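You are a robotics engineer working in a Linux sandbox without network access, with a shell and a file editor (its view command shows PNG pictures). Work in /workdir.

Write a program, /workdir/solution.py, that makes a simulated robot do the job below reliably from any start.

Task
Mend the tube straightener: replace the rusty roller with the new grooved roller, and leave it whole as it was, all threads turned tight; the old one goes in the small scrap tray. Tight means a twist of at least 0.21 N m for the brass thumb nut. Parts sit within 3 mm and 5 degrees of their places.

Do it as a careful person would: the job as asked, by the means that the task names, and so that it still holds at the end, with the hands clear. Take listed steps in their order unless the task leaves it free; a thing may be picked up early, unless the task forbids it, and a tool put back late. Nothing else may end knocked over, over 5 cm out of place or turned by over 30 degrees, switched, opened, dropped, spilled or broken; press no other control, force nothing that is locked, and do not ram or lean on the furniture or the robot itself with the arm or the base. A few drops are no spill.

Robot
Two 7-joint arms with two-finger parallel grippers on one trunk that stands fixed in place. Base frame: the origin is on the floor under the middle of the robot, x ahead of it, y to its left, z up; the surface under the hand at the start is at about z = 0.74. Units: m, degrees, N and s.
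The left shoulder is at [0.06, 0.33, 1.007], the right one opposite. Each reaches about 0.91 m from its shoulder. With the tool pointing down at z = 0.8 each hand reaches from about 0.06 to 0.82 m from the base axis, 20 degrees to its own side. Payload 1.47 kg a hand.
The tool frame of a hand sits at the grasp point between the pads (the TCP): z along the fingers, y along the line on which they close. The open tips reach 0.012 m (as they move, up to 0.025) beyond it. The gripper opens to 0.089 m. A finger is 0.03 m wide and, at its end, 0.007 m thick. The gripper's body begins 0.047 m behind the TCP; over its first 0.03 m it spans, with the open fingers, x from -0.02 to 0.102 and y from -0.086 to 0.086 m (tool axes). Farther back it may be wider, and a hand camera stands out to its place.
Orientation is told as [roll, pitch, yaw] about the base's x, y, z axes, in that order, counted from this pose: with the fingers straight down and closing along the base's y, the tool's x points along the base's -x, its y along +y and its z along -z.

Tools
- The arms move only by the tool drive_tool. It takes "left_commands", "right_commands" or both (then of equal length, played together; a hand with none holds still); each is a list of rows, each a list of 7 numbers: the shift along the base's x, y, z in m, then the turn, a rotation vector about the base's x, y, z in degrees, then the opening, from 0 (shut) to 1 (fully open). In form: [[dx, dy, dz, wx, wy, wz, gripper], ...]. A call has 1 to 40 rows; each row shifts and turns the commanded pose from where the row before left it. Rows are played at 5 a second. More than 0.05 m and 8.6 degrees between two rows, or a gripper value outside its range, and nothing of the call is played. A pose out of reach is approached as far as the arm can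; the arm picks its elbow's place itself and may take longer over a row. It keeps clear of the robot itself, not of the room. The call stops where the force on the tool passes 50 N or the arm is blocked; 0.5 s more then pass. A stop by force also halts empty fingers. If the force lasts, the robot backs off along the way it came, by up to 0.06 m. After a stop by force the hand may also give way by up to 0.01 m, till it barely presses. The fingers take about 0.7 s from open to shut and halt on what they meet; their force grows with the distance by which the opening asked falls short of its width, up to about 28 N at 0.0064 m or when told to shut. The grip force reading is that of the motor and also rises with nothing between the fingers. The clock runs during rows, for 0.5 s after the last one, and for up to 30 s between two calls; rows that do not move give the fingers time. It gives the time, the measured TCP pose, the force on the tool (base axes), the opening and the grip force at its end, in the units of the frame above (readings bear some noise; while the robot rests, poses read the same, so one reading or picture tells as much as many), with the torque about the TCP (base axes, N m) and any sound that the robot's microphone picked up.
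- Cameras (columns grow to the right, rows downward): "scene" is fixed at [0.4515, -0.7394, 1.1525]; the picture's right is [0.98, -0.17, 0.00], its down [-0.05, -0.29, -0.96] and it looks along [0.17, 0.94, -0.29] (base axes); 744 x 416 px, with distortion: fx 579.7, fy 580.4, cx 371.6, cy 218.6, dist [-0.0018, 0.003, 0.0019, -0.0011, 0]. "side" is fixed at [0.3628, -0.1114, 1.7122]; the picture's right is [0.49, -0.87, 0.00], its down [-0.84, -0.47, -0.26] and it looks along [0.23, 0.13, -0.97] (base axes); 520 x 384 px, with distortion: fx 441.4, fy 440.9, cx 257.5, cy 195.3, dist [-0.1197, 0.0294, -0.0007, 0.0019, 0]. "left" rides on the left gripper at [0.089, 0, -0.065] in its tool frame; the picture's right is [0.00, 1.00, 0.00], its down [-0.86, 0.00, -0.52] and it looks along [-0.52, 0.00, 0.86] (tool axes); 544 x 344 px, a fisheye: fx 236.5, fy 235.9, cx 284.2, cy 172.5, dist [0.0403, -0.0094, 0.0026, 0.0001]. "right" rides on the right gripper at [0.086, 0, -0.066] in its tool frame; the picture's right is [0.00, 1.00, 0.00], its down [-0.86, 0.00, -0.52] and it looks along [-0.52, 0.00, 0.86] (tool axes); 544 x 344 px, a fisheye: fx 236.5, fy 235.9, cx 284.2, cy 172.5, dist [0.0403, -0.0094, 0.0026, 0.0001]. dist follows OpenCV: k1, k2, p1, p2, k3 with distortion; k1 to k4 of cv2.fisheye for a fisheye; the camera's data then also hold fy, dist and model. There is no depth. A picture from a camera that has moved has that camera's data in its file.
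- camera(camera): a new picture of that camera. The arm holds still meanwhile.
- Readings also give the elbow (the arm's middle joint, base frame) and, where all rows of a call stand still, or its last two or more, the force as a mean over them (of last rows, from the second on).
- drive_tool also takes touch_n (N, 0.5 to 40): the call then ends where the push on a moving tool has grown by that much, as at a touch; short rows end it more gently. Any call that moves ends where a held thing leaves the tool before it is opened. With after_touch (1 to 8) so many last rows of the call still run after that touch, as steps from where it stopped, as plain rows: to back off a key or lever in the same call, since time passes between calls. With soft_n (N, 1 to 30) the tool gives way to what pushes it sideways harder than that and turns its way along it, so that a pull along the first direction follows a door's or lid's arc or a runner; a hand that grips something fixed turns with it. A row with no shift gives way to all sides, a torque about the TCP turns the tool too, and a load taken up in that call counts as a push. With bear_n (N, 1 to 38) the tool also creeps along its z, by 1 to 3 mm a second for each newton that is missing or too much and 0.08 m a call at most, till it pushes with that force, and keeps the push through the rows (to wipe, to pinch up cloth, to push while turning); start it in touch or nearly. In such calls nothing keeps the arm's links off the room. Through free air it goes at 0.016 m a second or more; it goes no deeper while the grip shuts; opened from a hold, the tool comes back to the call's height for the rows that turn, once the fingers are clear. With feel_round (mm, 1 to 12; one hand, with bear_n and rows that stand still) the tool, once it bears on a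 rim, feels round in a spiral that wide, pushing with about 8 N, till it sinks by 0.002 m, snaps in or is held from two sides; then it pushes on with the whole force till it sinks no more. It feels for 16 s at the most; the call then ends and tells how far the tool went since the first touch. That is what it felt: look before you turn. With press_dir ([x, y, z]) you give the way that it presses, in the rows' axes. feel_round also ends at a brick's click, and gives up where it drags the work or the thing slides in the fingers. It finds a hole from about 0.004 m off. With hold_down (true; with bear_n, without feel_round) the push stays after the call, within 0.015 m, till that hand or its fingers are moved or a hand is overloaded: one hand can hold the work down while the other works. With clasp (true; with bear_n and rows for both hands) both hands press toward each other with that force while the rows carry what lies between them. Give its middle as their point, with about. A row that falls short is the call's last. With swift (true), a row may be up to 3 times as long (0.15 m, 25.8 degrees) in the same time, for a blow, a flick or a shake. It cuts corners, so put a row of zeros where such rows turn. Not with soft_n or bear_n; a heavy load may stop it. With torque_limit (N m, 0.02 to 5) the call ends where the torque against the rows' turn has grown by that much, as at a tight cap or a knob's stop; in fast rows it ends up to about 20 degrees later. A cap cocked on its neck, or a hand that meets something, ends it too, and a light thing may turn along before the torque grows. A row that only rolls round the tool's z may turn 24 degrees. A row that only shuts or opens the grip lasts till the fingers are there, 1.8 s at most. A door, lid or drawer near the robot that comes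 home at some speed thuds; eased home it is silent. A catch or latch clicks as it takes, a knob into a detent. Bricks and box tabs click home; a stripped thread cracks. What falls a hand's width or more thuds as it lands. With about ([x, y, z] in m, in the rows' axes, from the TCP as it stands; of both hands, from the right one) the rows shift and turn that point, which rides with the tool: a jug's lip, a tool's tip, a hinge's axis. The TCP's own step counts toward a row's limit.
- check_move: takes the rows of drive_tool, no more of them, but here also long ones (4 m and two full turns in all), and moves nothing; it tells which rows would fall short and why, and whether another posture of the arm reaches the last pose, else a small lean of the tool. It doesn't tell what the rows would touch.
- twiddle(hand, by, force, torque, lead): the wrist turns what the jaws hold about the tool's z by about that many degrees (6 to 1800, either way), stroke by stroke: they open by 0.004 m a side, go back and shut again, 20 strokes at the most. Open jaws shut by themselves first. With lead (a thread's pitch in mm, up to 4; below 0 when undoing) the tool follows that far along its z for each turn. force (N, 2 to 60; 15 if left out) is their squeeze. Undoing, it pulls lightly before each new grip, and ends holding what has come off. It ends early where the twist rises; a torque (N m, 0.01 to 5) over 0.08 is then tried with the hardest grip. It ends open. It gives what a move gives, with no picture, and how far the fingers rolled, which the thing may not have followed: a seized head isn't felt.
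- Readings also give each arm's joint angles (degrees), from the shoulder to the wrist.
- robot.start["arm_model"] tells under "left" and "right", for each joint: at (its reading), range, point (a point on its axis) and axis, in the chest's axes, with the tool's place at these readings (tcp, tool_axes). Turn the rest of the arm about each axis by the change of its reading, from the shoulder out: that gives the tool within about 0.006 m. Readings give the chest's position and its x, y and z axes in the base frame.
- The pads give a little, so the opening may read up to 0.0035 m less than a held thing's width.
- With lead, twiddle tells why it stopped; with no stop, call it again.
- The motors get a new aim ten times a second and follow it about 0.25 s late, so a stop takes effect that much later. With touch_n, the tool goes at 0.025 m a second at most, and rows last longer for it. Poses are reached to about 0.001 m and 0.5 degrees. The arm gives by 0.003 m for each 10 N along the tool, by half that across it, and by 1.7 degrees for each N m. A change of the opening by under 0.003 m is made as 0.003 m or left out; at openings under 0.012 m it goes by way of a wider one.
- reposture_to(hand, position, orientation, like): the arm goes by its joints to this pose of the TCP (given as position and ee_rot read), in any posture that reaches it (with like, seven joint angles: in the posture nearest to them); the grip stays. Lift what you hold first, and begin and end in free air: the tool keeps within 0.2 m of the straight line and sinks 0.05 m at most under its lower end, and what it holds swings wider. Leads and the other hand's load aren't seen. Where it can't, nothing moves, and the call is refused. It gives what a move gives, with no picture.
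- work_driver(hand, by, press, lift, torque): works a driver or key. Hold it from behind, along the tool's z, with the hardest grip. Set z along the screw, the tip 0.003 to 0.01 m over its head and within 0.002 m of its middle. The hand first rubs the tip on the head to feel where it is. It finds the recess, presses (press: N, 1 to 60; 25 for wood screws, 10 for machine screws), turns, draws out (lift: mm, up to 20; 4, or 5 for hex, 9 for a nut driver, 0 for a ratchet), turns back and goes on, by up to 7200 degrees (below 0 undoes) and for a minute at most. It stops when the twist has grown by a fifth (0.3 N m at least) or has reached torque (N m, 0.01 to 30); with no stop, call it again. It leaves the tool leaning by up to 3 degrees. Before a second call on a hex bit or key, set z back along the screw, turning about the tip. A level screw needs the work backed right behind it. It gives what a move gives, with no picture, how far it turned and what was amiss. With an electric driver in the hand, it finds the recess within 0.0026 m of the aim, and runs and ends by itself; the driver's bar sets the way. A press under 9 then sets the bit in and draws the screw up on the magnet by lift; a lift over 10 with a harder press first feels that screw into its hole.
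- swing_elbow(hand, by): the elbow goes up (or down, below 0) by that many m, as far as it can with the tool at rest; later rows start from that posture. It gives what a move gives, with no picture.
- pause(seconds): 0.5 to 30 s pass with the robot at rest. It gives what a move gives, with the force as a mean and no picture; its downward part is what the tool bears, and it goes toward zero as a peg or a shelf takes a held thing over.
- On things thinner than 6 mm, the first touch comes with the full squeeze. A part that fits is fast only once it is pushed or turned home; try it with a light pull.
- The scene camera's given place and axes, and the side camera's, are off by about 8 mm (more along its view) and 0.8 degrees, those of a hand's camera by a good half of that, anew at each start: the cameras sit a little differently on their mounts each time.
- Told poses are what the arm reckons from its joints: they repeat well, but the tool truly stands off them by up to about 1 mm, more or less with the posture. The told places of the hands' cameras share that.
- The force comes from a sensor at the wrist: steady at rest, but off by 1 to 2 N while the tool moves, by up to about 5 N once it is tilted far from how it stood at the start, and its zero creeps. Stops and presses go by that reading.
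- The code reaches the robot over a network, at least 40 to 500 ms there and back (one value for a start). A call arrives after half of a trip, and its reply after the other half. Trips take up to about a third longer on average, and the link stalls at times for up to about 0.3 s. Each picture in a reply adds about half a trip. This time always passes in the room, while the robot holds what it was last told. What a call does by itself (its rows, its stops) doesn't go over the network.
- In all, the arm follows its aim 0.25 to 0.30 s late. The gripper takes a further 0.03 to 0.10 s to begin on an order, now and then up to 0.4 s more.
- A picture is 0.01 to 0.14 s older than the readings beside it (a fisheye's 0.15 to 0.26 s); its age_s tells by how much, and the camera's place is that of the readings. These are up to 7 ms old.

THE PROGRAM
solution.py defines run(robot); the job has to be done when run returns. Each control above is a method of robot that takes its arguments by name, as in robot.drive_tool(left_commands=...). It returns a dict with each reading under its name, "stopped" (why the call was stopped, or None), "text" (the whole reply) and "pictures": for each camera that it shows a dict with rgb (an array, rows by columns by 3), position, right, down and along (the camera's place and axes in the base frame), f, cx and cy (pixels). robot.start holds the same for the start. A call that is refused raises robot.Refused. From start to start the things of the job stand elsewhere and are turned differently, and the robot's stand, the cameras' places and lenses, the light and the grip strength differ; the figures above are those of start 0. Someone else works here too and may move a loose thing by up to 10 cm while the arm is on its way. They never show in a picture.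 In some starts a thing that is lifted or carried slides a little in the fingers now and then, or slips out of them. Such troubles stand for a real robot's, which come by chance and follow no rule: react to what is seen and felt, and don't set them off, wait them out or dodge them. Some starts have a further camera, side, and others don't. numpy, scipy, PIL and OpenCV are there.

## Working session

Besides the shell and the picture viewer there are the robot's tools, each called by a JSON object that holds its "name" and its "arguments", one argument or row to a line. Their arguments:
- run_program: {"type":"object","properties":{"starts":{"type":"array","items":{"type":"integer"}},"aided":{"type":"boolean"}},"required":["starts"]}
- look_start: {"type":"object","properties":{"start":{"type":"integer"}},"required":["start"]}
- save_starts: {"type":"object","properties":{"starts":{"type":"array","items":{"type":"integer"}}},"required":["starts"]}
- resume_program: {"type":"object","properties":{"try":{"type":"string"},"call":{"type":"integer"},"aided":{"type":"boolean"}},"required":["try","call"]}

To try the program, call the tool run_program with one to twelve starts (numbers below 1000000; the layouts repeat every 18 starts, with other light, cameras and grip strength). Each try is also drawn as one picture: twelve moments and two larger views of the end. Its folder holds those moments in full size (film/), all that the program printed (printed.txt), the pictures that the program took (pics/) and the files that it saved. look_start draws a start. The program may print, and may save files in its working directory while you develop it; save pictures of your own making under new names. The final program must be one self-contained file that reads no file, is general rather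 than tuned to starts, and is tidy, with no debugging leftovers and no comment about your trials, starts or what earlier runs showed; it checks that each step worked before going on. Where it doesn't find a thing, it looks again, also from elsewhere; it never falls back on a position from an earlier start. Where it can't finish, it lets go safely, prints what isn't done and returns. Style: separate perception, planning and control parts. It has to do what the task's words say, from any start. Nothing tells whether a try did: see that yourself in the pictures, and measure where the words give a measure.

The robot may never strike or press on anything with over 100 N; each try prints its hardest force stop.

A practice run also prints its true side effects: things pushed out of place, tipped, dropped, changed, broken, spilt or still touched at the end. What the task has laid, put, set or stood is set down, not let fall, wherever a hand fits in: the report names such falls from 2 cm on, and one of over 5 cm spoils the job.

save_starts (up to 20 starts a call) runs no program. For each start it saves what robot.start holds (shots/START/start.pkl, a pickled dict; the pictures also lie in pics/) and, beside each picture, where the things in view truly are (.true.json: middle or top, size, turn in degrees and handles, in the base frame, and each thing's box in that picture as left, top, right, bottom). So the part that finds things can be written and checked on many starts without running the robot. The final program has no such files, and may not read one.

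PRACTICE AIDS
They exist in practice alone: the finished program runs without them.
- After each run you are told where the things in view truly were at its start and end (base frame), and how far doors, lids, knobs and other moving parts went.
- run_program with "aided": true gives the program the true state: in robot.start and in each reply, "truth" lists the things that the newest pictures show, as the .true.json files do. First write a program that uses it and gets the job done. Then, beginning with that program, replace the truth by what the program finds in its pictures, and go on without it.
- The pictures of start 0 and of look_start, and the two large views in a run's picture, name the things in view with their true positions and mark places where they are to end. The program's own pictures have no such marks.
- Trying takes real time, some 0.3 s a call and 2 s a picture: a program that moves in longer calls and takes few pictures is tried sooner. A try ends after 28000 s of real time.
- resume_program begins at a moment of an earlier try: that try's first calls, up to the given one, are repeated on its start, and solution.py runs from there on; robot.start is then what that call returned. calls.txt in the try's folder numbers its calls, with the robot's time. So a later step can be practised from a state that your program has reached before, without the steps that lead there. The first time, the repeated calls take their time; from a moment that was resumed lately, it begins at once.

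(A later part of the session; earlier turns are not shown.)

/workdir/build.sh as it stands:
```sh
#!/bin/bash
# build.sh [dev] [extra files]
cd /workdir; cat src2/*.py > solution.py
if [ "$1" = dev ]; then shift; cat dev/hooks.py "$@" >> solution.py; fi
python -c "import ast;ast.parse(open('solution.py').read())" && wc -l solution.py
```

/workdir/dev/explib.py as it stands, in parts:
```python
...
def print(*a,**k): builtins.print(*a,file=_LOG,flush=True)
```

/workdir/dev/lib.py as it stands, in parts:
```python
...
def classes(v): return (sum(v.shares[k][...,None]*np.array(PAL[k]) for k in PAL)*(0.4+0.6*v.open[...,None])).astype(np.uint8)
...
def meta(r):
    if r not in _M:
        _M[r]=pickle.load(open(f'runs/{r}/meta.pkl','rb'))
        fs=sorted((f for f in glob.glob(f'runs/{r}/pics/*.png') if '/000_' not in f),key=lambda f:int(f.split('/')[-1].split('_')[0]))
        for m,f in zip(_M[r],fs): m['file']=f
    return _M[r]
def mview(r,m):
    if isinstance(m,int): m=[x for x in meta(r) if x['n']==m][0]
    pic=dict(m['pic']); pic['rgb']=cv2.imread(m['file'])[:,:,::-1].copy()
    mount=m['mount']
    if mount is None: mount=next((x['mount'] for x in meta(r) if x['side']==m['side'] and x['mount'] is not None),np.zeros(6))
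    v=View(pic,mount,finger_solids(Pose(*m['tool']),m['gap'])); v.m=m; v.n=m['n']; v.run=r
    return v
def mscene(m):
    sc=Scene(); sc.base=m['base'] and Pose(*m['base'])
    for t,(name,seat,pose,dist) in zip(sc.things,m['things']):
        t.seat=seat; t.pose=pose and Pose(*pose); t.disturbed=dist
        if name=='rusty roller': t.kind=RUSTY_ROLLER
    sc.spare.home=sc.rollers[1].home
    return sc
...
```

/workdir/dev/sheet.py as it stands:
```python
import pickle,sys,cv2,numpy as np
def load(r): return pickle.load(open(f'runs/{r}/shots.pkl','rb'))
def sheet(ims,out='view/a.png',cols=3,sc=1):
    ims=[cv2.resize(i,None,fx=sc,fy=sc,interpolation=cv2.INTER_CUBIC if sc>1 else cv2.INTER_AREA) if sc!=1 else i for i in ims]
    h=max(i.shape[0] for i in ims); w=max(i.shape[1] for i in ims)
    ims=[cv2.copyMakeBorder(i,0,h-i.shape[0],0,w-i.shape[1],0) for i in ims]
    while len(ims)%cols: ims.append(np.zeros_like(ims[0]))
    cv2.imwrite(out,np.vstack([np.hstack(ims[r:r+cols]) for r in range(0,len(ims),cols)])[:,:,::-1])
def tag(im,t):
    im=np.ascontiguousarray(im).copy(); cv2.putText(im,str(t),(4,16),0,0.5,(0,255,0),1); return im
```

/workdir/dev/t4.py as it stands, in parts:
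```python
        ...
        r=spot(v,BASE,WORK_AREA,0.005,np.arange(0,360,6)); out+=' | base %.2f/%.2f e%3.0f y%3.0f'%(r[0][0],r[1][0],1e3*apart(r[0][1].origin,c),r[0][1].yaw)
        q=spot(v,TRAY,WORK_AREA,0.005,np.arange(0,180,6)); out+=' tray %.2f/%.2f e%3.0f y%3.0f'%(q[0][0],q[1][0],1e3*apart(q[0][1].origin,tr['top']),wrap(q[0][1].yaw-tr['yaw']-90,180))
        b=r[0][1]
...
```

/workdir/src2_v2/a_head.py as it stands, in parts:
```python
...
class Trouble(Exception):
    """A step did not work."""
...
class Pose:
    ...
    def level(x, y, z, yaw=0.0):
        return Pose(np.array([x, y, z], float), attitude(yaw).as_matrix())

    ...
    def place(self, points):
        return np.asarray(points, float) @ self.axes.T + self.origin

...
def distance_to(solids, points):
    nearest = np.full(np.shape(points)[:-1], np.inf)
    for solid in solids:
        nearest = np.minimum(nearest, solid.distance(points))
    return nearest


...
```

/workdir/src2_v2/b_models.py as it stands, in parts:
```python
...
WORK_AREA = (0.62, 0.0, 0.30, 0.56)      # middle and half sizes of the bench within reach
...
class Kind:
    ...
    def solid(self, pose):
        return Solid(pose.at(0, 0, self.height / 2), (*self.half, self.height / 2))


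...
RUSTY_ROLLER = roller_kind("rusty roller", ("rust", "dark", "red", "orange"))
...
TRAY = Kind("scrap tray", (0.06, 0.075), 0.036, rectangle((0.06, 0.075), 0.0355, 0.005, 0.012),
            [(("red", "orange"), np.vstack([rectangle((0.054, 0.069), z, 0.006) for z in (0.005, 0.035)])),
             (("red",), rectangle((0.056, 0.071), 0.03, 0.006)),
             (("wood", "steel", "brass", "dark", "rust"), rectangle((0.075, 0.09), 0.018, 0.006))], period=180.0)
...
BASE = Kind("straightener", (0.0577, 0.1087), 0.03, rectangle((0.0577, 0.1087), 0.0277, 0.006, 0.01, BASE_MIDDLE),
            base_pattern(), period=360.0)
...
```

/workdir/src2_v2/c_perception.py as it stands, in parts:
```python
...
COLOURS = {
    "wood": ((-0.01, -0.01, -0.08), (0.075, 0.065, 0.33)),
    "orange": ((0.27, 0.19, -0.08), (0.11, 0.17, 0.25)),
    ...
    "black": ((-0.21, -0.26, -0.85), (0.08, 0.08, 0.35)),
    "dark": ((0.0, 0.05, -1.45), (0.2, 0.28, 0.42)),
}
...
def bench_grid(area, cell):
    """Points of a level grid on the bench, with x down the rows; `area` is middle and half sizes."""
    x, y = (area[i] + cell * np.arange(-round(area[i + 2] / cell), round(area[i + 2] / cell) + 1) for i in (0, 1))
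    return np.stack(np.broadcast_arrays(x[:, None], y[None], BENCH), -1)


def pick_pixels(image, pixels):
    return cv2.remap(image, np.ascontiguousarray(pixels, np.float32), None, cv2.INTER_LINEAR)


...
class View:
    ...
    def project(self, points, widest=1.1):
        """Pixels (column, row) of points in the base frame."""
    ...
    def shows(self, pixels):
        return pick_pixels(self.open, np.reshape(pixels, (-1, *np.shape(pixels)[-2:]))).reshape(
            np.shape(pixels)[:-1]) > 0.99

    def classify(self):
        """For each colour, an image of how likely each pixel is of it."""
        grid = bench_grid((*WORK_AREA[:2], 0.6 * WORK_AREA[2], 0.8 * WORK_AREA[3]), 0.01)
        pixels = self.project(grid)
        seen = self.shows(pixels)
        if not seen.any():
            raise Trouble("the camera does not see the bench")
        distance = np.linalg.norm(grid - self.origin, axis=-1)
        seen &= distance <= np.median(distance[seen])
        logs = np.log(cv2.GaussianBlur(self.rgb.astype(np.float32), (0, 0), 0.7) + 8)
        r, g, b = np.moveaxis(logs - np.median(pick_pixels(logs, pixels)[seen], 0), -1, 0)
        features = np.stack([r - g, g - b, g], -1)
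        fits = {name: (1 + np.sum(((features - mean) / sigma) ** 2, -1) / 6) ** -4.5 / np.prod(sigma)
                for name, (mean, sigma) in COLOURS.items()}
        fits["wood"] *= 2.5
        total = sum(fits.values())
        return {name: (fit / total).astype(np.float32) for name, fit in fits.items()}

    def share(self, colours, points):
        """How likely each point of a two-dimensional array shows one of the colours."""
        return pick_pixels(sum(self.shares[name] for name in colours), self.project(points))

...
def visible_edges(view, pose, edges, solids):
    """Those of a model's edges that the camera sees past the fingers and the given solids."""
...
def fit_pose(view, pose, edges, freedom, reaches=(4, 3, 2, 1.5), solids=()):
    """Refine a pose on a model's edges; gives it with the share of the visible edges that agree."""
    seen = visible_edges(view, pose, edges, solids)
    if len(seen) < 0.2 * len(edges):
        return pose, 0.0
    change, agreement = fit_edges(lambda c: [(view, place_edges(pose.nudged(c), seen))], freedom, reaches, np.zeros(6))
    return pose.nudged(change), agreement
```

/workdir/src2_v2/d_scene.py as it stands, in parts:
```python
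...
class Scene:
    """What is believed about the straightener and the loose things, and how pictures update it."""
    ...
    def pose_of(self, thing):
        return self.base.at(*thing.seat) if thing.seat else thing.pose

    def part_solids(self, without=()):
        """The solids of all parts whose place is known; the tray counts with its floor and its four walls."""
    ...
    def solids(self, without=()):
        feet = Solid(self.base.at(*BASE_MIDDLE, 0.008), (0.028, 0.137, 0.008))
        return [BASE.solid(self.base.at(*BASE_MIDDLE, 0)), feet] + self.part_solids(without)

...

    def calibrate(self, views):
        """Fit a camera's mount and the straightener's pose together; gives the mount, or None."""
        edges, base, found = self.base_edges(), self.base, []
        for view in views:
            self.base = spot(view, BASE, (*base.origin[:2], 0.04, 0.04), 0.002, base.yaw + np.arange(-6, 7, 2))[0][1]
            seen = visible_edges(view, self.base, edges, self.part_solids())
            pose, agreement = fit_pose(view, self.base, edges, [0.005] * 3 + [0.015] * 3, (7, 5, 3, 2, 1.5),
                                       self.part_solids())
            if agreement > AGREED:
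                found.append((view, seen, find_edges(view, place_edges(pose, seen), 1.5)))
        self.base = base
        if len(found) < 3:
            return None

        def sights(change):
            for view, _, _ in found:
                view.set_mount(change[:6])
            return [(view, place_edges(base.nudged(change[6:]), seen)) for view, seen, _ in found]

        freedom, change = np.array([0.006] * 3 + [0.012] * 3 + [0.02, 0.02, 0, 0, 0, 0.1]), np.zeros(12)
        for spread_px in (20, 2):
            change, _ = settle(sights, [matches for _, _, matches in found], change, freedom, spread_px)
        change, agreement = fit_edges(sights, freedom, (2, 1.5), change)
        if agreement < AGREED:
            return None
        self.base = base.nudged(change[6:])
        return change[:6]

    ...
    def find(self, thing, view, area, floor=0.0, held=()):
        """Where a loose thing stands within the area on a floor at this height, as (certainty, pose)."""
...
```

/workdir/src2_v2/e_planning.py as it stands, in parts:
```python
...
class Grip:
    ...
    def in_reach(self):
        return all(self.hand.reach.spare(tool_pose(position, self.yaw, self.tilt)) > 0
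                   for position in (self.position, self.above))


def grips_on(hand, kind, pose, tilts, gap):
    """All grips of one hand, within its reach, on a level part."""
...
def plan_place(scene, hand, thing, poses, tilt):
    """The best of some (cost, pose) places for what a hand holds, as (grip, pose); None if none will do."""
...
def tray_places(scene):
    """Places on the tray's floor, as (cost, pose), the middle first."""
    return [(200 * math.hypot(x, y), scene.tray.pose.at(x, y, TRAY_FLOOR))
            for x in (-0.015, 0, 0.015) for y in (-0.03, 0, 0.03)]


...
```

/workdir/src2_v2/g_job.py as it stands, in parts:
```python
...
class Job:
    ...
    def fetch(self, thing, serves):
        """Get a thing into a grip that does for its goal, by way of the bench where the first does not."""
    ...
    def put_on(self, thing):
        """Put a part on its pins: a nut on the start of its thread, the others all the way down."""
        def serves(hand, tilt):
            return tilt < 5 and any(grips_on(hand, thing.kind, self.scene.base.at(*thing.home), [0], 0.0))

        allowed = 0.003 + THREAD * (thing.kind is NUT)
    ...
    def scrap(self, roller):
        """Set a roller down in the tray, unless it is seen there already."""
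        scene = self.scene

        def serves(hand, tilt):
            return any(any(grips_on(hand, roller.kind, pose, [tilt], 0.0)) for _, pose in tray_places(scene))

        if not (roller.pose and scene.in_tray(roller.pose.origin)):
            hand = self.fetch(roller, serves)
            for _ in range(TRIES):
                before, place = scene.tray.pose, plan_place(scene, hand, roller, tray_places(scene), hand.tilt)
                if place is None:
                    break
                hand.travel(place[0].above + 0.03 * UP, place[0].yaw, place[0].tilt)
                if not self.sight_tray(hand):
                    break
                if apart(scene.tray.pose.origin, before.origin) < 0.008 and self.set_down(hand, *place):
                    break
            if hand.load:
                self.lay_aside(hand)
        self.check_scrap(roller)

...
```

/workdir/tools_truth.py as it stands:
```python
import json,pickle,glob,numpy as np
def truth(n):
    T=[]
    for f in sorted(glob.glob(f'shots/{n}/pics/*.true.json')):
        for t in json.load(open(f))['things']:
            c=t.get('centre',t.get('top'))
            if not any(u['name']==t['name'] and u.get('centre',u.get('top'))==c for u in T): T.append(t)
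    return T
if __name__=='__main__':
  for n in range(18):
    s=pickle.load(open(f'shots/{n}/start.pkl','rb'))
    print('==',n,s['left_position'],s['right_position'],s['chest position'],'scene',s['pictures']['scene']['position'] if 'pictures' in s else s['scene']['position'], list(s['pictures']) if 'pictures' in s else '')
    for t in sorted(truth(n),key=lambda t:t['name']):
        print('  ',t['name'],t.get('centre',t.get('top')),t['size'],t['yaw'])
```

```bash
cd /workdir && cat > dev/t18.py <<'EOF'
exec(open('dev/lib.py').read())
ims=[]
for r,n in [('017_start48',502),('017_start48',506),('017_start48',510)]:
    v=mview(r,n); ims+= [v.rgb, classes(v)]
sheet(ims,'view/a.png',cols=2)
EOF
python dev/t18.py; python dev/slips.py 017 | cut -c1-260; python dev/slips.py 016 | cut -c1-260
```

```text
017_start41 108 thumb nut LOST [0.6138, -0.0446, 0.8698] 175 -> [0.5081, 0.0275, 0.8705] 179  n7 row 7 now [([0.506, 0.032, 0.748], 0, -147.0)]
017_start41 286 long tie bar SLID line_up [0.6135 0.027  0.8521] now [([0.614, 0.027, 0.827], 0, -90.0)]
017_start41 453 thumb nut LOST [0.5099, -0.0539, 0.7663] 839 -> [0.5091, -0.0537, 0.8022] 841  n11 row 4 now [([0.613, -0.046, 0.813], 0, -153.0)]
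017_start43 397 thumb nut LOST [0.5085, -0.0731, 0.7673] 772 -> [0.5086, -0.0732, 0.8667] 774  n11 row 11 now [([0.467, -0.099, 0.747], 180, 74.0)]
017_start43 413 thumb nut SLID take [ 0.4679 -0.0988  0.8695] now [([0.468, -0.1, 0.85], 180, 74.0)]
017_start43 429 thumb nut SLID take [ 0.5092 -0.0713  0.8689] now [([0.51, -0.073, 0.849], 179, 75.0)]
017_start45 299 new roller LOST [0.458, 0.0145, 0.767] 509 -> [0.4579, 0.0153, 0.8115] 510  n11 row 5 now [([0.564, -0.124, 0.783], 0, -34.0)]
017_start46 315 long tie bar LOST [0.4573, -0.1534, 0.7671] 518 -> [0.457, -0.1544, 0.8048] 519  n11 row 5 now [([0.564, -0.074, 0.801], 0, -90.0)]
017_start57 279 new roller LOST [0.4569, 0.135, 0.7665] 446 -> [0.4568, 0.1348, 0.8558] 448  n11 row 10 now [([0.564, -0.024, 0.783], 0, 56.0)]
017_start60 375 thumb nut LOST [0.4586, -0.1729, 0.7674] 733 -> [0.4585, -0.1726, 0.8372] 735  n11 row 8 now [([0.437, -0.192, 0.755], 90, 129.0)]
016_start56 208 long tie bar LOST [0.6141, 0.0251, 0.8698] 337 -> [0.5088, 0.185, 0.8703] 341  n8 row 8 now [([0.522, 0.171, 0.745], 0, -91.0)]
```

View /workdir/view/a.png

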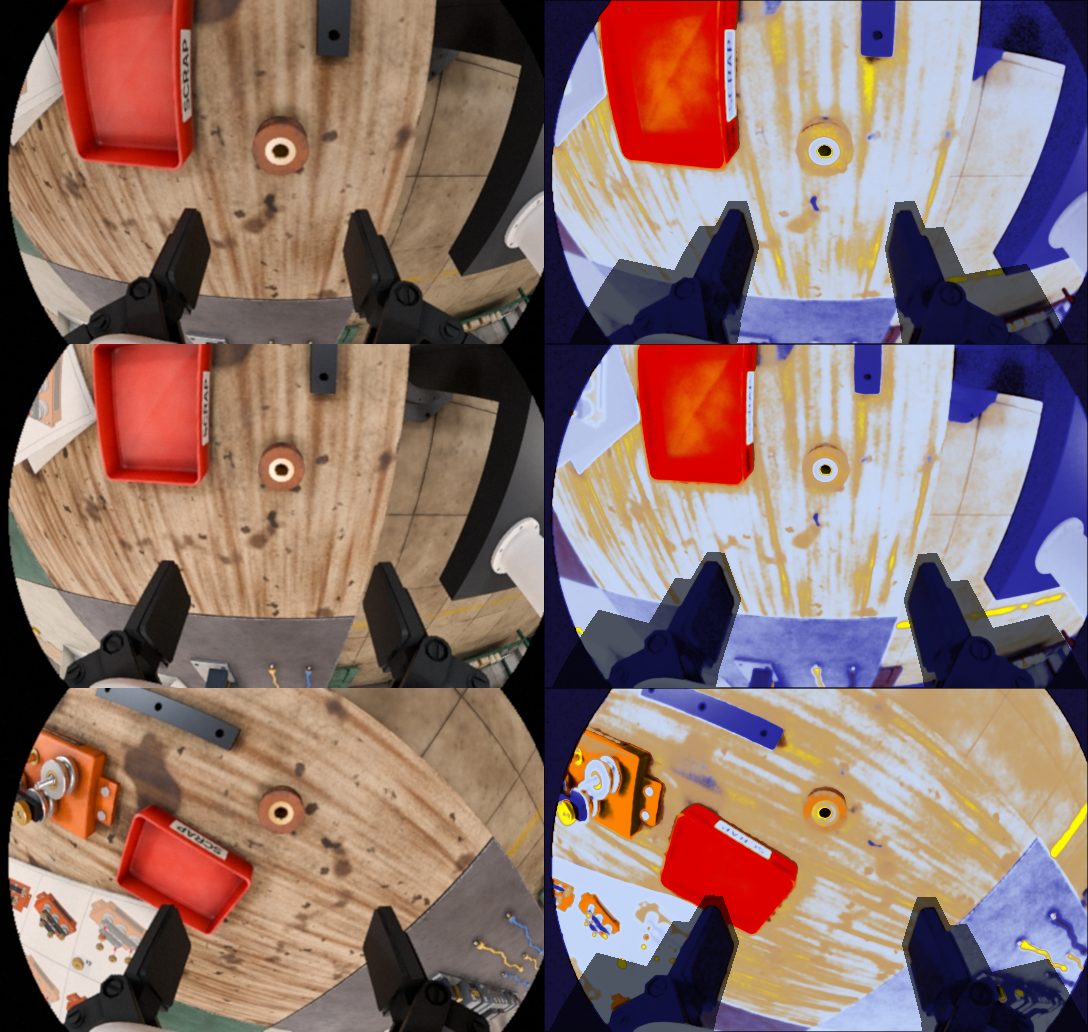

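```bash
cd /workdir && cat > dev/t19.py <<'EOF'
exec(open('dev/lib.py').read())
import os
def samples(v):
    grid = bench_grid((*WORK_AREA[:2], 0.6 * WORK_AREA[2], 0.8 * WORK_AREA[3]), 0.01)
    pixels = v.project(grid); seen = v.shows(pixels)
    distance = np.linalg.norm(grid - v.origin, axis=-1); seen &= distance <= np.median(distance[seen])
    logs = np.log(cv2.GaussianBlur(v.rgb.astype(np.float32), (0, 0), 0.7) + 8)
    r,g,b=pick_pixels(logs, pixels)[seen].T
    return np.stack([r-g,g-b,g],-1), np.median(np.stack([r,g,b],-1),0)
S={}
for r in sorted(os.listdir('runs')):
    if r[:3] not in('016','017'): continue
    for side in('left','right'):
        ms=[m for m in meta(r) if m['side']==side][::3][:14]
        S[r,side]=[samples(mview(r,m)) for m in ms]
        old=np.array([[x[0]-x[1],x[1]-x[2],x[1]] for _,x in S[r,side]])
        print(r,side,len(ms),'med',np.median(old,0),'min',old.min(0),'max',old.max(0))
pickle.dump(S,open('/tmp/S.pkl','wb'))
EOF
python dev/t19.py
```

```text
016_start42 left 2 med [0.33 0.33 4.95] min [0.3  0.32 4.89] max [0.36 0.35 5.01]
016_start42 right 6 med [0.33 0.34 4.89] min [0.27 0.28 4.77] max [0.42 0.46 4.95]
016_start47 left 2 med [0.24 0.25 5.02] min [0.2  0.23 5.  ] max [0.29 0.26 5.03]
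016_start47 right 10 med [0.27 0.27 4.88] min [0.23 0.18 4.74] max [0.38 0.39 4.99]
016_start49 left 6 med [0.23 0.27 5.03] min [0.19 0.22 4.83] max [0.41 0.32 5.16]
016_start49 right 13 med [0.22 0.24 5.  ] min [0.18 0.2  4.69] max [0.47 0.31 5.17]
016_start50 left 5 med [0.23 0.27 4.87] min [0.17 0.2  4.82] max [0.29 0.3  4.91]
016_start50 right 8 med [0.29 0.3  4.88] min [0.23 0.23 4.67] max [0.38 0.46 5.01]
016_start52 left 7 med [0.24 0.26 4.9 ] min [0.18 0.23 4.5 ] max [0.62 0.36 5.05]
016_start52 right 6 med [0.19 0.23 5.03] min [0.17 0.2  4.83] max [0.25 0.37 5.08]
016_start54 left 3 med [0.24 0.23 4.96] min [0.21 0.22 4.87] max [0.28 0.26 5.06]
016_start54 right 5 med [0.26 0.27 5.01] min [0.2  0.21 4.89] max [0.32 0.36 5.18]
016_start55 left 3 med [0.28 0.29 4.9 ] min [0.28 0.29 4.82] max [0.3  0.3  4.95]
016_start55 right 8 med [0.25 0.28 4.93] min [0.18 0.21 4.75] max [0.32 0.4  5.04]
016_start56 left 6 med [0.29 0.31 4.74] min [0.25 0.27 4.51] max [0.54 0.37 4.86]
016_start56 right 7 med [0.24 0.24 5.  ] min [0.2  0.21 4.9 ] max [0.29 0.38 5.09]
016_start61 left 3 med [0.26 0.25 4.92] min [0.2  0.23 4.85] max [0.28 0.27 4.96]
016_start61 right 14 med [0.28 0.28 4.87] min [0.24 0.24 4.51] max [0.54 0.35 5.  ]
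016_start62 left 2 med [0.23 0.24 5.04] min [0.18 0.23 5.01] max [0.27 0.25 5.06]
016_start62 right 10 med [0.31 0.32 4.98] min [0.26 0.2  4.75] max [0.48 0.46 5.02]
016_start64 left 5 med [0.26 0.26 4.77] min [0.23 0.24 4.71] max [0.3  0.39 4.79]
016_start64 right 5 med [0.28 0.28 4.87] min [0.22 0.21 4.68] max [0.37 0.36 4.97]
016_start66 left 2 med [0.27 0.27 4.86] min [0.25 0.26 4.85] max [0.3  0.28 4.87]
016_start66 right 10 med [0.31 0.26 4.86] min [0.18 0.18 4.68] max [0.47 0.42 5.07]
017_start41 left 14 med [0.27 0.34 4.78] min [0.23 0.27 4.38] max [0.63 0.37 4.88]
017_start41 right 6 med [0.28 0.34 4.99] min [0.24 0.27 4.77] max [0.36 0.39 5.08]
017_start43 left 4 med [0.36 0.25 4.76] min [0.23 0.19 4.7 ] max [0.47 0.27 4.86]
017_start43 right 14 med [0.23 0.26 4.9 ] min [0.18 0.22 4.74] max [0.31 0.34 4.98]
017_start44 left 2 med [0.28 0.24 4.86] min [0.23 0.22 4.85] max [0.32 0.25 4.87]
017_start44 right 14 med [0.21 0.2  5.  ] min [0.14 0.15 4.76] max [0.33 0.25 5.08]
017_start45 left 5 med [0.22 0.22 5.09] min [0.19 0.17 4.93] max [0.32 0.24 5.13]
017_start45 right 13 med [0.19 0.19 5.05] min [0.13 0.15 4.9 ] max [0.29 0.24 5.15]
017_start46 left 9 med [0.23 0.22 4.89] min [0.18 0.16 4.63] max [0.43 0.25 4.98]
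017_start46 right 9 med [0.25 0.23 4.96] min [0.22 0.18 4.79] max [0.34 0.34 5.04]
017_start48 left 14 med [0.4  0.25 4.79] min [0.25 0.24 4.65] max [0.45 0.27 4.92]
017_start48 right 4 med [0.26 0.23 4.94] min [0.24 0.23 4.87] max [0.31 0.26 4.98]
017_start51 left 8 med [0.22 0.2  5.  ] min [0.18 0.16 4.75] max [0.47 0.24 5.06]
017_start51 right 11 med [0.2  0.19 4.94] min [0.15 0.15 4.83] max [0.22 0.21 5.05]
017_start53 left 5 med [0.29 0.24 4.94] min [0.21 0.19 4.79] max [0.37 0.27 5.  ]
017_start53 right 12 med [0.23 0.2  4.95] min [0.18 0.17 4.53] max [0.6  0.28 5.07]
017_start57 left 13 med [0.32 0.23 4.93] min [0.23 0.14 4.77] max [0.46 0.25 5.05]
017_start57 right 11 med [0.19 0.18 5.11] min [0.15 0.15 4.82] max [0.39 0.25 5.25]
017_start58 left 6 med [0.24 0.21 4.82] min [0.1  0.12 4.79] max [0.35 0.23 4.94]
017_start58 right 14 med [0.23 0.22 4.94] min [0.18 0.18 4.72] max [0.4  0.32 5.01]
017_start60 left 6 med [0.28 0.29 4.91] min [0.21 0.26 4.81] max [0.37 0.33 5.07]
017_start60 right 14 med [0.29 0.31 4.88] min [0.24 0.22 4.74] max [0.38 0.39 4.96]
017_start63 left 4 med [0.21 0.17 5.  ] min [0.13 0.16 4.9 ] max [0.27 0.18 5.02]
017_start63 right 14 med [0.19 0.18 5.01] min [0.14 0.15 4.95] max [0.3  0.26 5.17]
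```

```bash
cd /workdir && cat > dev/t20.py <<'EOF'
import pickle,numpy as np
np.set_printoptions(precision=2,suppress=True,linewidth=160)
S=pickle.load(open('/tmp/S.pkl','rb'))
def ref(f,sig):
    w=np.exp(-0.5*np.sum(((f-[0.25,0.25,4.9])/sig)**2,1))
    m=(w@f)/w.sum()
    w=np.exp(-0.5*np.sum(((f-m)/sig)**2,1))
    return (w@f)/w.sum()
def ref2(f):
    k=(np.abs(f[:,0]-0.25)<0.2)&(np.abs(f[:,1]-0.25)<0.2)
    return np.median(f[k],0)
for name,fn in [('old',None),('band',ref2),('ms.1',lambda f:ref(f,np.array([.1,.1,.5]))),('ms.15',lambda f:ref(f,np.array([.15,.15,.6])))]:
    dev=[];off=[]
    for k,v in S.items():
        old=np.array([[x[0]-x[1],x[1]-x[2],x[1]] for _,x in v])
        a=old if fn is None else np.array([fn(f) for f,_ in v])
        dev+=list(a-np.median(a,0)); off+=list(a-old)
    dev=np.array(dev); print(name,'sd',dev.std(0).round(3),'max',np.abs(dev).max(0),'offset',np.median(off,0).round(3))
EOF
python dev/t20.py
```

```text
old sd [0.07 0.04 0.09] max [0.38 0.16 0.42] offset [0. 0. 0.]
band sd [0.01 0.01 0.05] max [0.06 0.08 0.21] offset [-0.06 -0.04  0.08]
ms.1 sd [0.01 0.01 0.05] max [0.04 0.07 0.15] offset [-0.06 -0.03  0.05]
ms.15 sd [0.01 0.01 0.05] max [0.05 0.07 0.19] offset [-0.06 -0.04  0.04]
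```

```bash
cd /workdir && ls dev; grep -l "orange" dev/*.py; sed -n 1,60p dev/t13.py
```

```text
base.py
control0.py
e1.py
e2.py
e3.py
e4.py
explib.py
hooks.py
lib.py
mont.py
p1.py
sheet.py
slips.py
t1.py
t10.py
t10b.py
t11.py
t12.py
t13.py
t14.py
t15.py
t16.py
t17.py
t18.py
t19.py
t2.py
t20.py
t3.py
t4.py
t5.py
t6.py
t7.py
t8.py
t9.py
v1.py
dev/lib.py
dev/t3.py
# evaluate find() on logged views: rows (kind,true?,run,n,visible share,distance,xy,(score,agreement),err)
exec(open('dev/lib.py').read())
rows=[]; runs=[r[5:] for r in sorted(glob.glob('runs/016_*'))][int(sys.argv[1])::2]
for r in runs:
    M=meta(r)
    for m in M:
        if m['stack'][-1] in('lift','take') and m['n']%2: continue
        v=mview(r,m); sc=mscene(m if m['n']>40 else M[9])
        if m['n']<=40:
            for t,s in zip(sc.things,Scene().things): t.seat=s.seat
        hid=sc.solids(without=[t for t in sc.things if not t.seat])
        if m['load'] is not None: hid.append(sc.things[m['load']].kind.solid(Pose(*m['tool']).carry(Pose(*m['hold']))))
        for kind,name in((NEW_ROLLER,'grooved'),(NUT,'brass'),(LONG_BAR,'long'),(TRAY,'small'),(RUSTY_ROLLER,'rusty')):
            if kind in(NUT,LONG_BAR,RUSTY_ROLLER) and m['n']<200: continue
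            floor=TRAY_FLOOR if kind is RUSTY_ROLLER else 0
            tr=[Pose.level(*t['centre'][:2],BENCH+floor,t['yaw']+90) for t in m['truth'] if 'centre' in t and t['name'].startswith(name) and abs(t['foot_top_z'][0]-BENCH-floor)<.002]
            cell,yaws=(0.003,np.arange(0,180,4)) if kind.period else (0.0012,[0.0]); C=[]
            for s,p in spot(v,kind,WORK_AREA,cell,yaws,floor,hid):
                p,a=fit_pose(v,p,kind.edges,[.004,.004,0,0,0,.05*bool(kind.period)],solids=hid); C.append((s,a,p))
            for t in tr:
                vis=len(visible_edges(v,t,kind.edges,hid))/len(kind.edges); c=[c for c in C if apart(c[2].origin,t.origin)<.012]
                rows.append((kind.name,1,r,m['n'],vis,np.linalg.norm(t.origin-v.origin),t.origin[:2].copy(),np.array(c[0][:2] if c else(0,0)),(apart(c[0][2].origin,t.origin)*1e3,wrap(c[0][2].yaw-t.yaw,180)*bool(kind.period)) if c else (np.nan,np.nan)))
            for s,a,p in C:
                if all(apart(p.origin,t.origin)>=.012 for t in tr):
                    near=min([t for t in m['truth'] if 'centre' in t],key=lambda t:apart(t['centre'],p.origin))
                    rows.append((kind.name,0,r,m['n'],1,np.linalg.norm(p.origin-v.origin),p.origin[:2].copy(),np.array((s,a)),near['name'] if apart(near['centre'],p.origin)<.03 else ''))
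pickle.dump(rows,open(f'/tmp/rows{sys.argv[1]}.pkl','wb'))
```

```bash
cd /workdir && python - <<'EOF'
import re
p='src2/c_perception.py'; s=open(p).read()
old=s[s.index('    def classify(self):'):s.index('        fits = {name')]
new='''    def colour_features(self):
        """Per pixel, the logs of red over green, green over blue and green, less those of the bench's wood."""
        r, g, b = np.moveaxis(np.log(cv2.GaussianBlur(self.rgb.astype(np.float32), (0, 0), 0.7) + 8), -1, 0)
        features = np.stack([r - g, g - b, g], -1)
        grid = bench_grid((*WORK_AREA[:2], 0.6 * WORK_AREA[2], 0.8 * WORK_AREA[3]), 0.01)
        pixels = self.project(grid)
        samples = pick_pixels(features, pixels)
        wood = self.shows(pixels) & np.all(np.abs(samples[..., :2] - 0.25) < 0.2, -1)
        if not wood.any():
            raise Trouble("the camera does not see the bench")
        distance = np.linalg.norm(grid - self.origin, axis=-1)
        return features - np.median(samples[wood & (distance <= np.median(distance[wood]))], 0)

    def classify(self):
        """For each colour, an image of how likely each pixel is of it."""
        features = self.colour_features()
'''
s=s.replace(old,new).replace("if len(seen) < 0.2 * len(edges):","if len(seen) < min(0.3 * len(edges), 60):")
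open(p,'w').write(s)
EOF
cat > dev/t21.py <<'EOF'
exec(open('dev/lib.py').read())
import os,collections
D=collections.defaultdict(list); rng=np.random.default_rng(0)
def add(name,v,F,pts,solids):
    e=np.hstack([pts[:,:3],np.zeros((len(pts),3))]); e=visible_edges(v,Pose.level(0,0,0),e,solids)
    e=e[np.linalg.norm(e[:,:3]-v.origin,axis=1)<0.4]
    if len(e)>3:
        f=pick_pixels(F,v.project(e[None,:,:3]))[0]; D[name].append(f[rng.integers(len(f),size=20)])
for r in sorted(os.listdir('runs')):
    if r[:3] not in('016','017'): continue
    for m in [m for m in meta(r) if m['n']>45 and m['load'] is None and m['stack'][-1] in('approach','check_on_pins','check_scrap')][::2][:10]:
        v=mview(r,m); F=v.colour_features(); sc=mscene(m); sol=sc.solids(); parts=sc.part_solids()
        g=bench_grid((0.58,0,0.1,0.4),0.01).reshape(-1,3); g=g[distance_to(sol+[TRAY.solid(sc.tray.pose)],g)>0.01]; add('wood',v,F,g,sol)
        add('orange',v,F,sc.base.place(BASE.pattern[0][1][:,:3]),parts)
        for col,pts in TRAY.pattern[:2]: add('red',v,F,sc.tray.pose.place(pts[:,:3]),[])
        for t in sc.things[:-1]:
            p=sc.pose_of(t)
            if p is None: continue
            name={'new roller':'steel','rusty roller':'rust','thumb nut':'brass'}.get(t.kind.name,'black')
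            add(name+('' if t.seat else '_loose'),v,F,p.place(t.kind.pattern[0][1][:,:3]),sc.part_solids([t]))
pickle.dump(dict(D),open('/tmp/D.pkl','wb'))
for k,v in D.items():
    a=np.vstack(v); q=np.percentile(a,[5,16,50,84,95],axis=0); print(k,len(v),'med',q[2],'sd',(q[3]-q[1])/2,'5%',q[0],'95%',q[4])
EOF
python dev/t21.py
```

```text
wood 161 med [-0.01 -0.01  0.02] sd [0.06 0.06 0.19] 5% [-0.08 -0.08 -0.58] 95% [0.12 0.12 0.21]
orange 146 med [ 0.3   0.16 -0.08] sd [0.14 0.22 0.19] 5% [ 0.06 -0.1  -0.58] 95% [0.52 0.73 0.14]
steel 517 med [-0.16 -0.18  0.08] sd [0.04 0.04 0.41] 5% [-0.21 -0.24 -0.99] 95% [-0.07 -0.12  0.46]
rust 48 med [ 0.25  0.09 -0.67] sd [0.07 0.1  0.2 ] 5% [ 0.09 -0.09 -0.94] 95% [ 0.37  0.29 -0.38]
black 174 med [-0.17 -0.24 -0.87] sd [0.05 0.04 0.43] 5% [-0.24 -0.29 -1.47] 95% [-0.08 -0.15 -0.09]
brass_loose 145 med [-0.04  0.11  0.2 ] sd [0.07 0.23 0.19] 5% [-0.13 -0.12 -0.06] 95% [0.07 0.53 0.44]
brass 247 med [-0.01  0.18  0.15] sd [0.08 0.25 0.2 ] 5% [-0.15 -0.15 -0.08] 95% [0.07 0.48 0.47]
red 170 med [ 1.15  0.17 -1.2 ] sd [0.47 0.34 0.63] 5% [ 0.55 -0.09 -2.35] 95% [ 1.92  0.88 -0.44]
black_loose 52 med [-0.19 -0.25 -0.79] sd [0.05 0.05 0.34] 5% [-0.26 -0.32 -1.04] 95% [-0.11 -0.17  0.05]
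steel_loose 59 med [-0.17 -0.19  0.36] sd [0.03 0.03 0.19] 5% [-0.22 -0.25  0.02] 95% [-0.12 -0.14  0.52]
rust_loose 22 med [ 0.25  0.09 -0.28] sd [0.05 0.04 0.09] 5% [ 0.18  0.03 -0.52] 95% [ 0.38  0.2  -0.15]
```

```bash
cd /workdir && python - <<'EOF'
p='src2/c_perception.py'; s=open(p).read()
old=s[s.index('    "wood": (('):s.index('    "dark": ((')]
new='''    "wood": ((0.0, 0.0, -0.03), (0.07, 0.065, 0.31)),
    "orange": ((0.3, 0.19, -0.08), (0.12, 0.19, 0.23)),
    "red": ((0.95, 0.1, -0.85), (0.36, 0.25, 0.52)),
    "rust": ((0.25, 0.08, -0.62), (0.09, 0.1, 0.3)),
    "brass": ((-0.02, 0.26, 0.13), (0.07, 0.17, 0.25)),
    "steel": ((-0.17, -0.18, 0.2), (0.055, 0.06, 0.28)),
    "black": ((-0.19, -0.25, -0.85), (0.07, 0.07, 0.37)),
'''
open(p,'w').write(s.replace(old,new))
EOF
cat dev/t17.py; cat > dev/t22.py <<'EOF'
exec(open('dev/lib.py').read())
import os
for r in sorted(os.listdir('runs')):
    if r[:3] not in('016','017'): continue
    M=meta(r); cal=[m for m in M if m['stack'][-1]=='calibrate']; last=next(m for m in M if m['stack'][-1]!='calibrate' and m['stack'][0]!='survey')
    views=[mview(r,m) for m in cal if any(x['side']==m['side'] and x['mount'] is not None for x in M)]
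    sc=Scene(); sc.base=Pose(*last['base'])
    def rust(roller):
        pose, others = sc.pose_of(roller), sc.part_solids([roller])
        seen = [(view, visible_edges(view, pose, RUSTY_ROLLER.pattern[0][1], others)) for view in views]
        return np.mean([view.share(("rust",), pose.place(points[None, :, :3])).mean() for view, points in seen if len(points) > 4] or [0.0])
    print(r,len(views),np.array([rust(x) for x in sc.rollers]),'tray %.2f'%max(sc.find(sc.tray,v,WORK_AREA)[0] for v in views),'spare %.2f'%max(sc.find(sc.spare,v,WORK_AREA)[0] for v in views))
for n in (502,506,510):
    v=mview('017_start48',n); sc=mscene(v.m); print(sc.find(sc.rollers[1],v,WORK_AREA)[0])
EOF
python dev/t22.py
```

```text
exec(open('dev/lib.py').read())
for d in sorted(glob.glob('shots/*/start.pkl'),key=lambda f:int(f.split('/')[1])):
    st=pickle.load(open(d,'rb')); out=[]
    for side in('left','right'):
        v=View(st['pictures'][side],np.zeros(6),finger_solids(toolpose(st[side+'_position'],st[side+'_ee_rot']),st[side+'_finger_gap']))
        c=spot(v,BASE,WORK_AREA,.005,np.arange(0,360,6)); out.append('%.2f (%.3f %.3f %.0f) 2nd %.2f'%(c[0][0],*c[0][1].origin[:2],c[0][1].yaw,c[1][0]))
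    print(d.split('/')[1],*out)
016_start42 4 [0.   0.78 0.   0.   0.  ] tray 0.53 spare 0.77
016_start47 4 [0.   0.84 0.   0.   0.  ] tray 0.77 spare 0.65
016_start49 8 [0.   0.85 0.   0.01 0.01] tray 0.80 spare 0.77
016_start50 8 [0.   0.85 0.   0.   0.  ] tray 0.80 spare 0.81
016_start52 8 [0.   0.83 0.   0.   0.  ] tray 0.82 spare 0.76
016_start54 8 [0.   0.86 0.   0.01 0.  ] tray 0.68 spare 0.81
016_start55 8 [0.   0.85 0.   0.   0.  ] tray 0.59 spare 0.79
016_start56 8 [0.   0.85 0.   0.01 0.01] tray 0.71 spare 0.73
016_start61 8 [0.02 0.79 0.   0.06 0.03] tray 0.78 spare 0.72
016_start62 4 [0.   0.8  0.   0.01 0.01] tray 0.79 spare 0.73
016_start64 8 [0.   0.86 0.   0.01 0.01] tray 0.49 spare 0.80
016_start66 4 [0.   0.83 0.   0.   0.  ] tray 0.51 spare 0.61
017_start41 8 [0.   0.84 0.   0.01 0.01] tray 0.47 spare 0.82
017_start43 8 [0.   0.86 0.   0.01 0.  ] tray 0.79 spare 0.78
017_start44 8 [0.01 0.8  0.   0.05 0.05] tray 0.79 spare 0.81
017_start45 8 [0.   0.85 0.   0.   0.  ] tray 0.80 spare 0.75
017_start46 8 [0.   0.85 0.01 0.   0.  ] tray 0.54 spare 0.74
017_start48 8 [0.   0.82 0.   0.01 0.01] tray 0.63 spare 0.83
017_start51 8 [0.   0.85 0.   0.01 0.  ] tray 0.74 spare 0.75
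017_start53 8 [0.   0.86 0.   0.01 0.  ] tray 0.69 spare 0.74
017_start57 8 [0.   0.85 0.   0.   0.  ] tray 0.69 spare 0.76
017_start58 8 [0.   0.81 0.   0.   0.  ] tray 0.79 spare 0.76
017_start60 8 [0.   0.84 0.   0.01 0.  ] tray 0.72 spare 0.69
017_start63 8 [0.   0.86 0.   0.01 0.01] tray 0.83 spare 0.76
0.7216296938873636
0.7406163684022409
0.6765673401452743
```

```bash
cd /workdir && python - <<'EOF'
p='src2/g_job.py'; s=open(p).read()
s=s.replace('''        def serves(hand, tilt):
            return any(any(grips_on(hand, roller.kind, pose, [tilt], 0.0)) for _, pose in tray_places(scene))
''','''        def in_reach(hand, tilt):
            return plan_place(scene, hand, roller, tray_places(scene), tilt)
''').replace("hand = self.fetch(roller, serves)","hand = self.fetch(roller, in_reach)").replace("before, place = scene.tray.pose, plan_place(scene, hand, roller, tray_places(scene), hand.tilt)","before, place = scene.tray.pose, in_reach(hand, hand.tilt)")
open(p,'w').write(s)
EOF
./build.sh; cat > dev/t23.py <<'EOF'
exec(open('dev/lib.py').read())
ims=[]
for s in (0,2,7,11,13,16):
    st=pickle.load(open(f'shots/{s}/start.pkl','rb')); ims.append(tag(st['pictures']['scene']['rgb'],s))
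sheet(ims,'view/a.png',cols=2,sc=0.8)
print([(t['name'],t.get('centre')) for t in meta('017_start43')[0]['truth']])
EOF
python dev/t23.py
```

```text
1327 solution.py
[('grooved roller', [0.614, -0.002, 0.783]), ('grooved roller', [0.716, -0.248, 0.752]), ('grooved roller', [0.614, -0.146, 0.783]), ('grooved roller', [0.663, -0.038, 0.783]), ('grooved roller', [0.663, -0.11, 0.783]), ('long tie bar', [0.614, -0.074, 0.801]), ('short tie bar', [0.663, -0.074, 0.801]), ('brass thumb nut', [0.614, -0.002, 0.813]), ('brass thumb nut', [0.614, -0.146, 0.813]), ('brass thumb nut', [0.663, -0.038, 0.813]), ('brass thumb nut', [0.663, -0.11, 0.813]), ('rusty roller', [0.614, -0.074, 0.783]), ('strt scrap', None), ('small scrap tray', [0.631, 0.181, 0.758]), ('leaflet', [0.879, -0.084, 0.873])]
```

View /workdir/view/a.png

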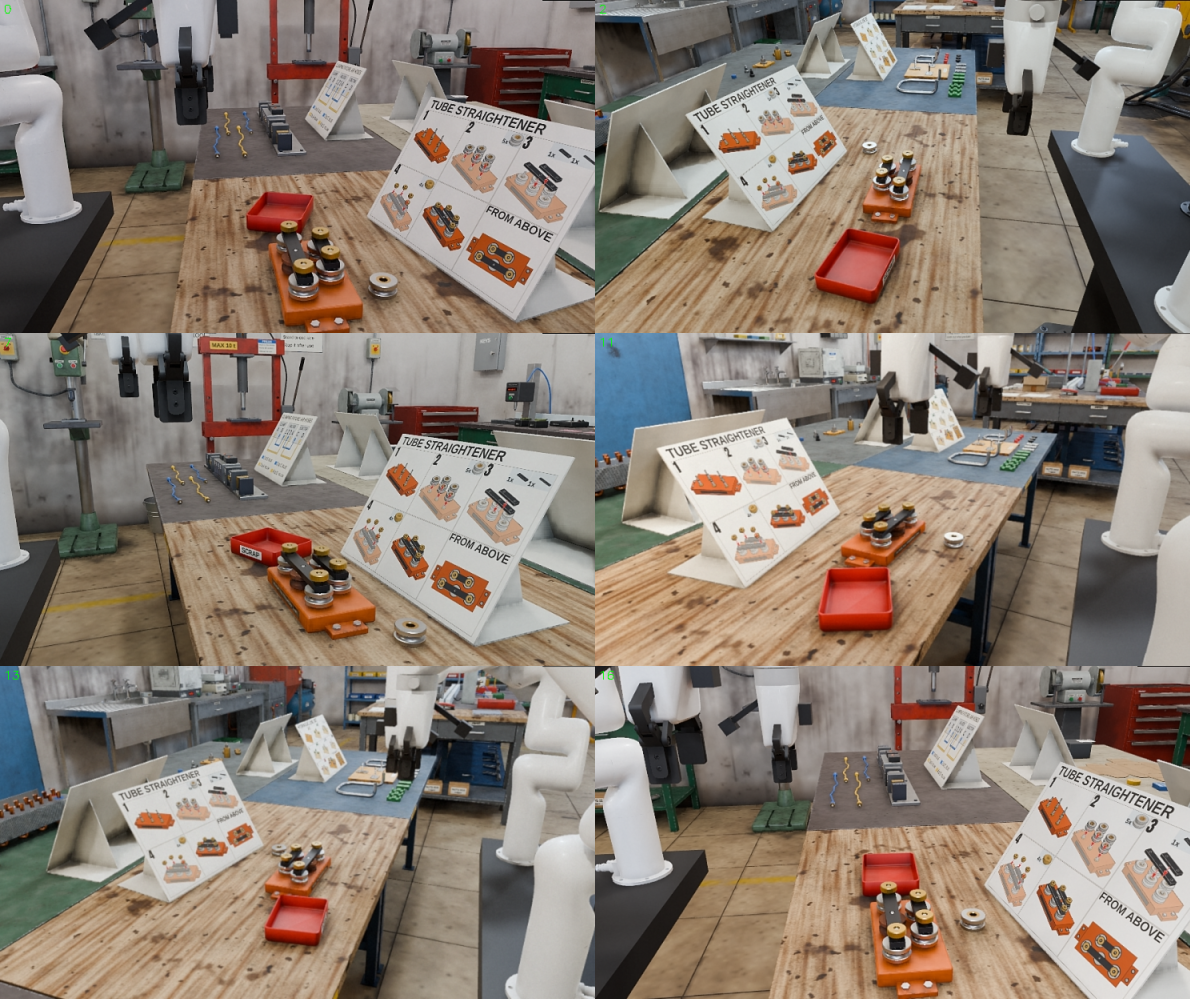

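```bash
cd /workdir && cat > dev/t24.py <<'EOF'
exec(open('dev/lib.py').read())
ims=[]
def odd(m): return [t for t in m['truth'] if 'centre' in t and t['tilt']>20 and t['name']!='leaflet']
if __name__=='__main__':
  for r in ('017_start43','017_start57','017_start60'):
    k=0
    for m in meta(r):
        if not m['truth'] or not odd(m) or m['load'] is not None: continue
        t=odd(m)[0]; v=mview(r,m); p=v.project(np.array(t['centre']))
        if not v.shows(p[None,None])[0,0] or np.linalg.norm(v.origin-t['centre'])>0.33: continue
        if k==0: print(r,t)
        k+=1
        if k>6: break
        h=45 if 'nut' in t['name'] else 90
        im=cv2.copyMakeBorder(v.rgb,h,h,h,h,0)[int(p[1]):int(p[1])+2*h,int(p[0]):int(p[0])+2*h]
        ims.append(tag(cv2.resize(im,(230,230),interpolation=cv2.INTER_CUBIC),f"{r[-2:]} {m['n']}"))
  sheet(ims,'view/a.png',cols=6)
EOF
python dev/t24.py
```

```text
017_start43 {'name': 'brass thumb nut', 'centre': [0.467, -0.099, 0.747], 'size': [0.03, 0.03, 0.015], 'yaw': 74.0, 'tilt': 180, 'foot_top_z': [0.74, 0.755]}
017_start57 {'name': 'long tie bar', 'centre': [0.468, 0.135, 0.752], 'size': [0.176, 0.024, 0.01], 'yaw': -90.0, 'tilt': 90, 'foot_top_z': [0.74, 0.764]}
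017_start60 {'name': 'brass thumb nut', 'centre': [0.437, -0.192, 0.755], 'size': [0.03, 0.03, 0.015], 'yaw': 129.0, 'tilt': 90, 'foot_top_z': [0.736, 0.775]}
```

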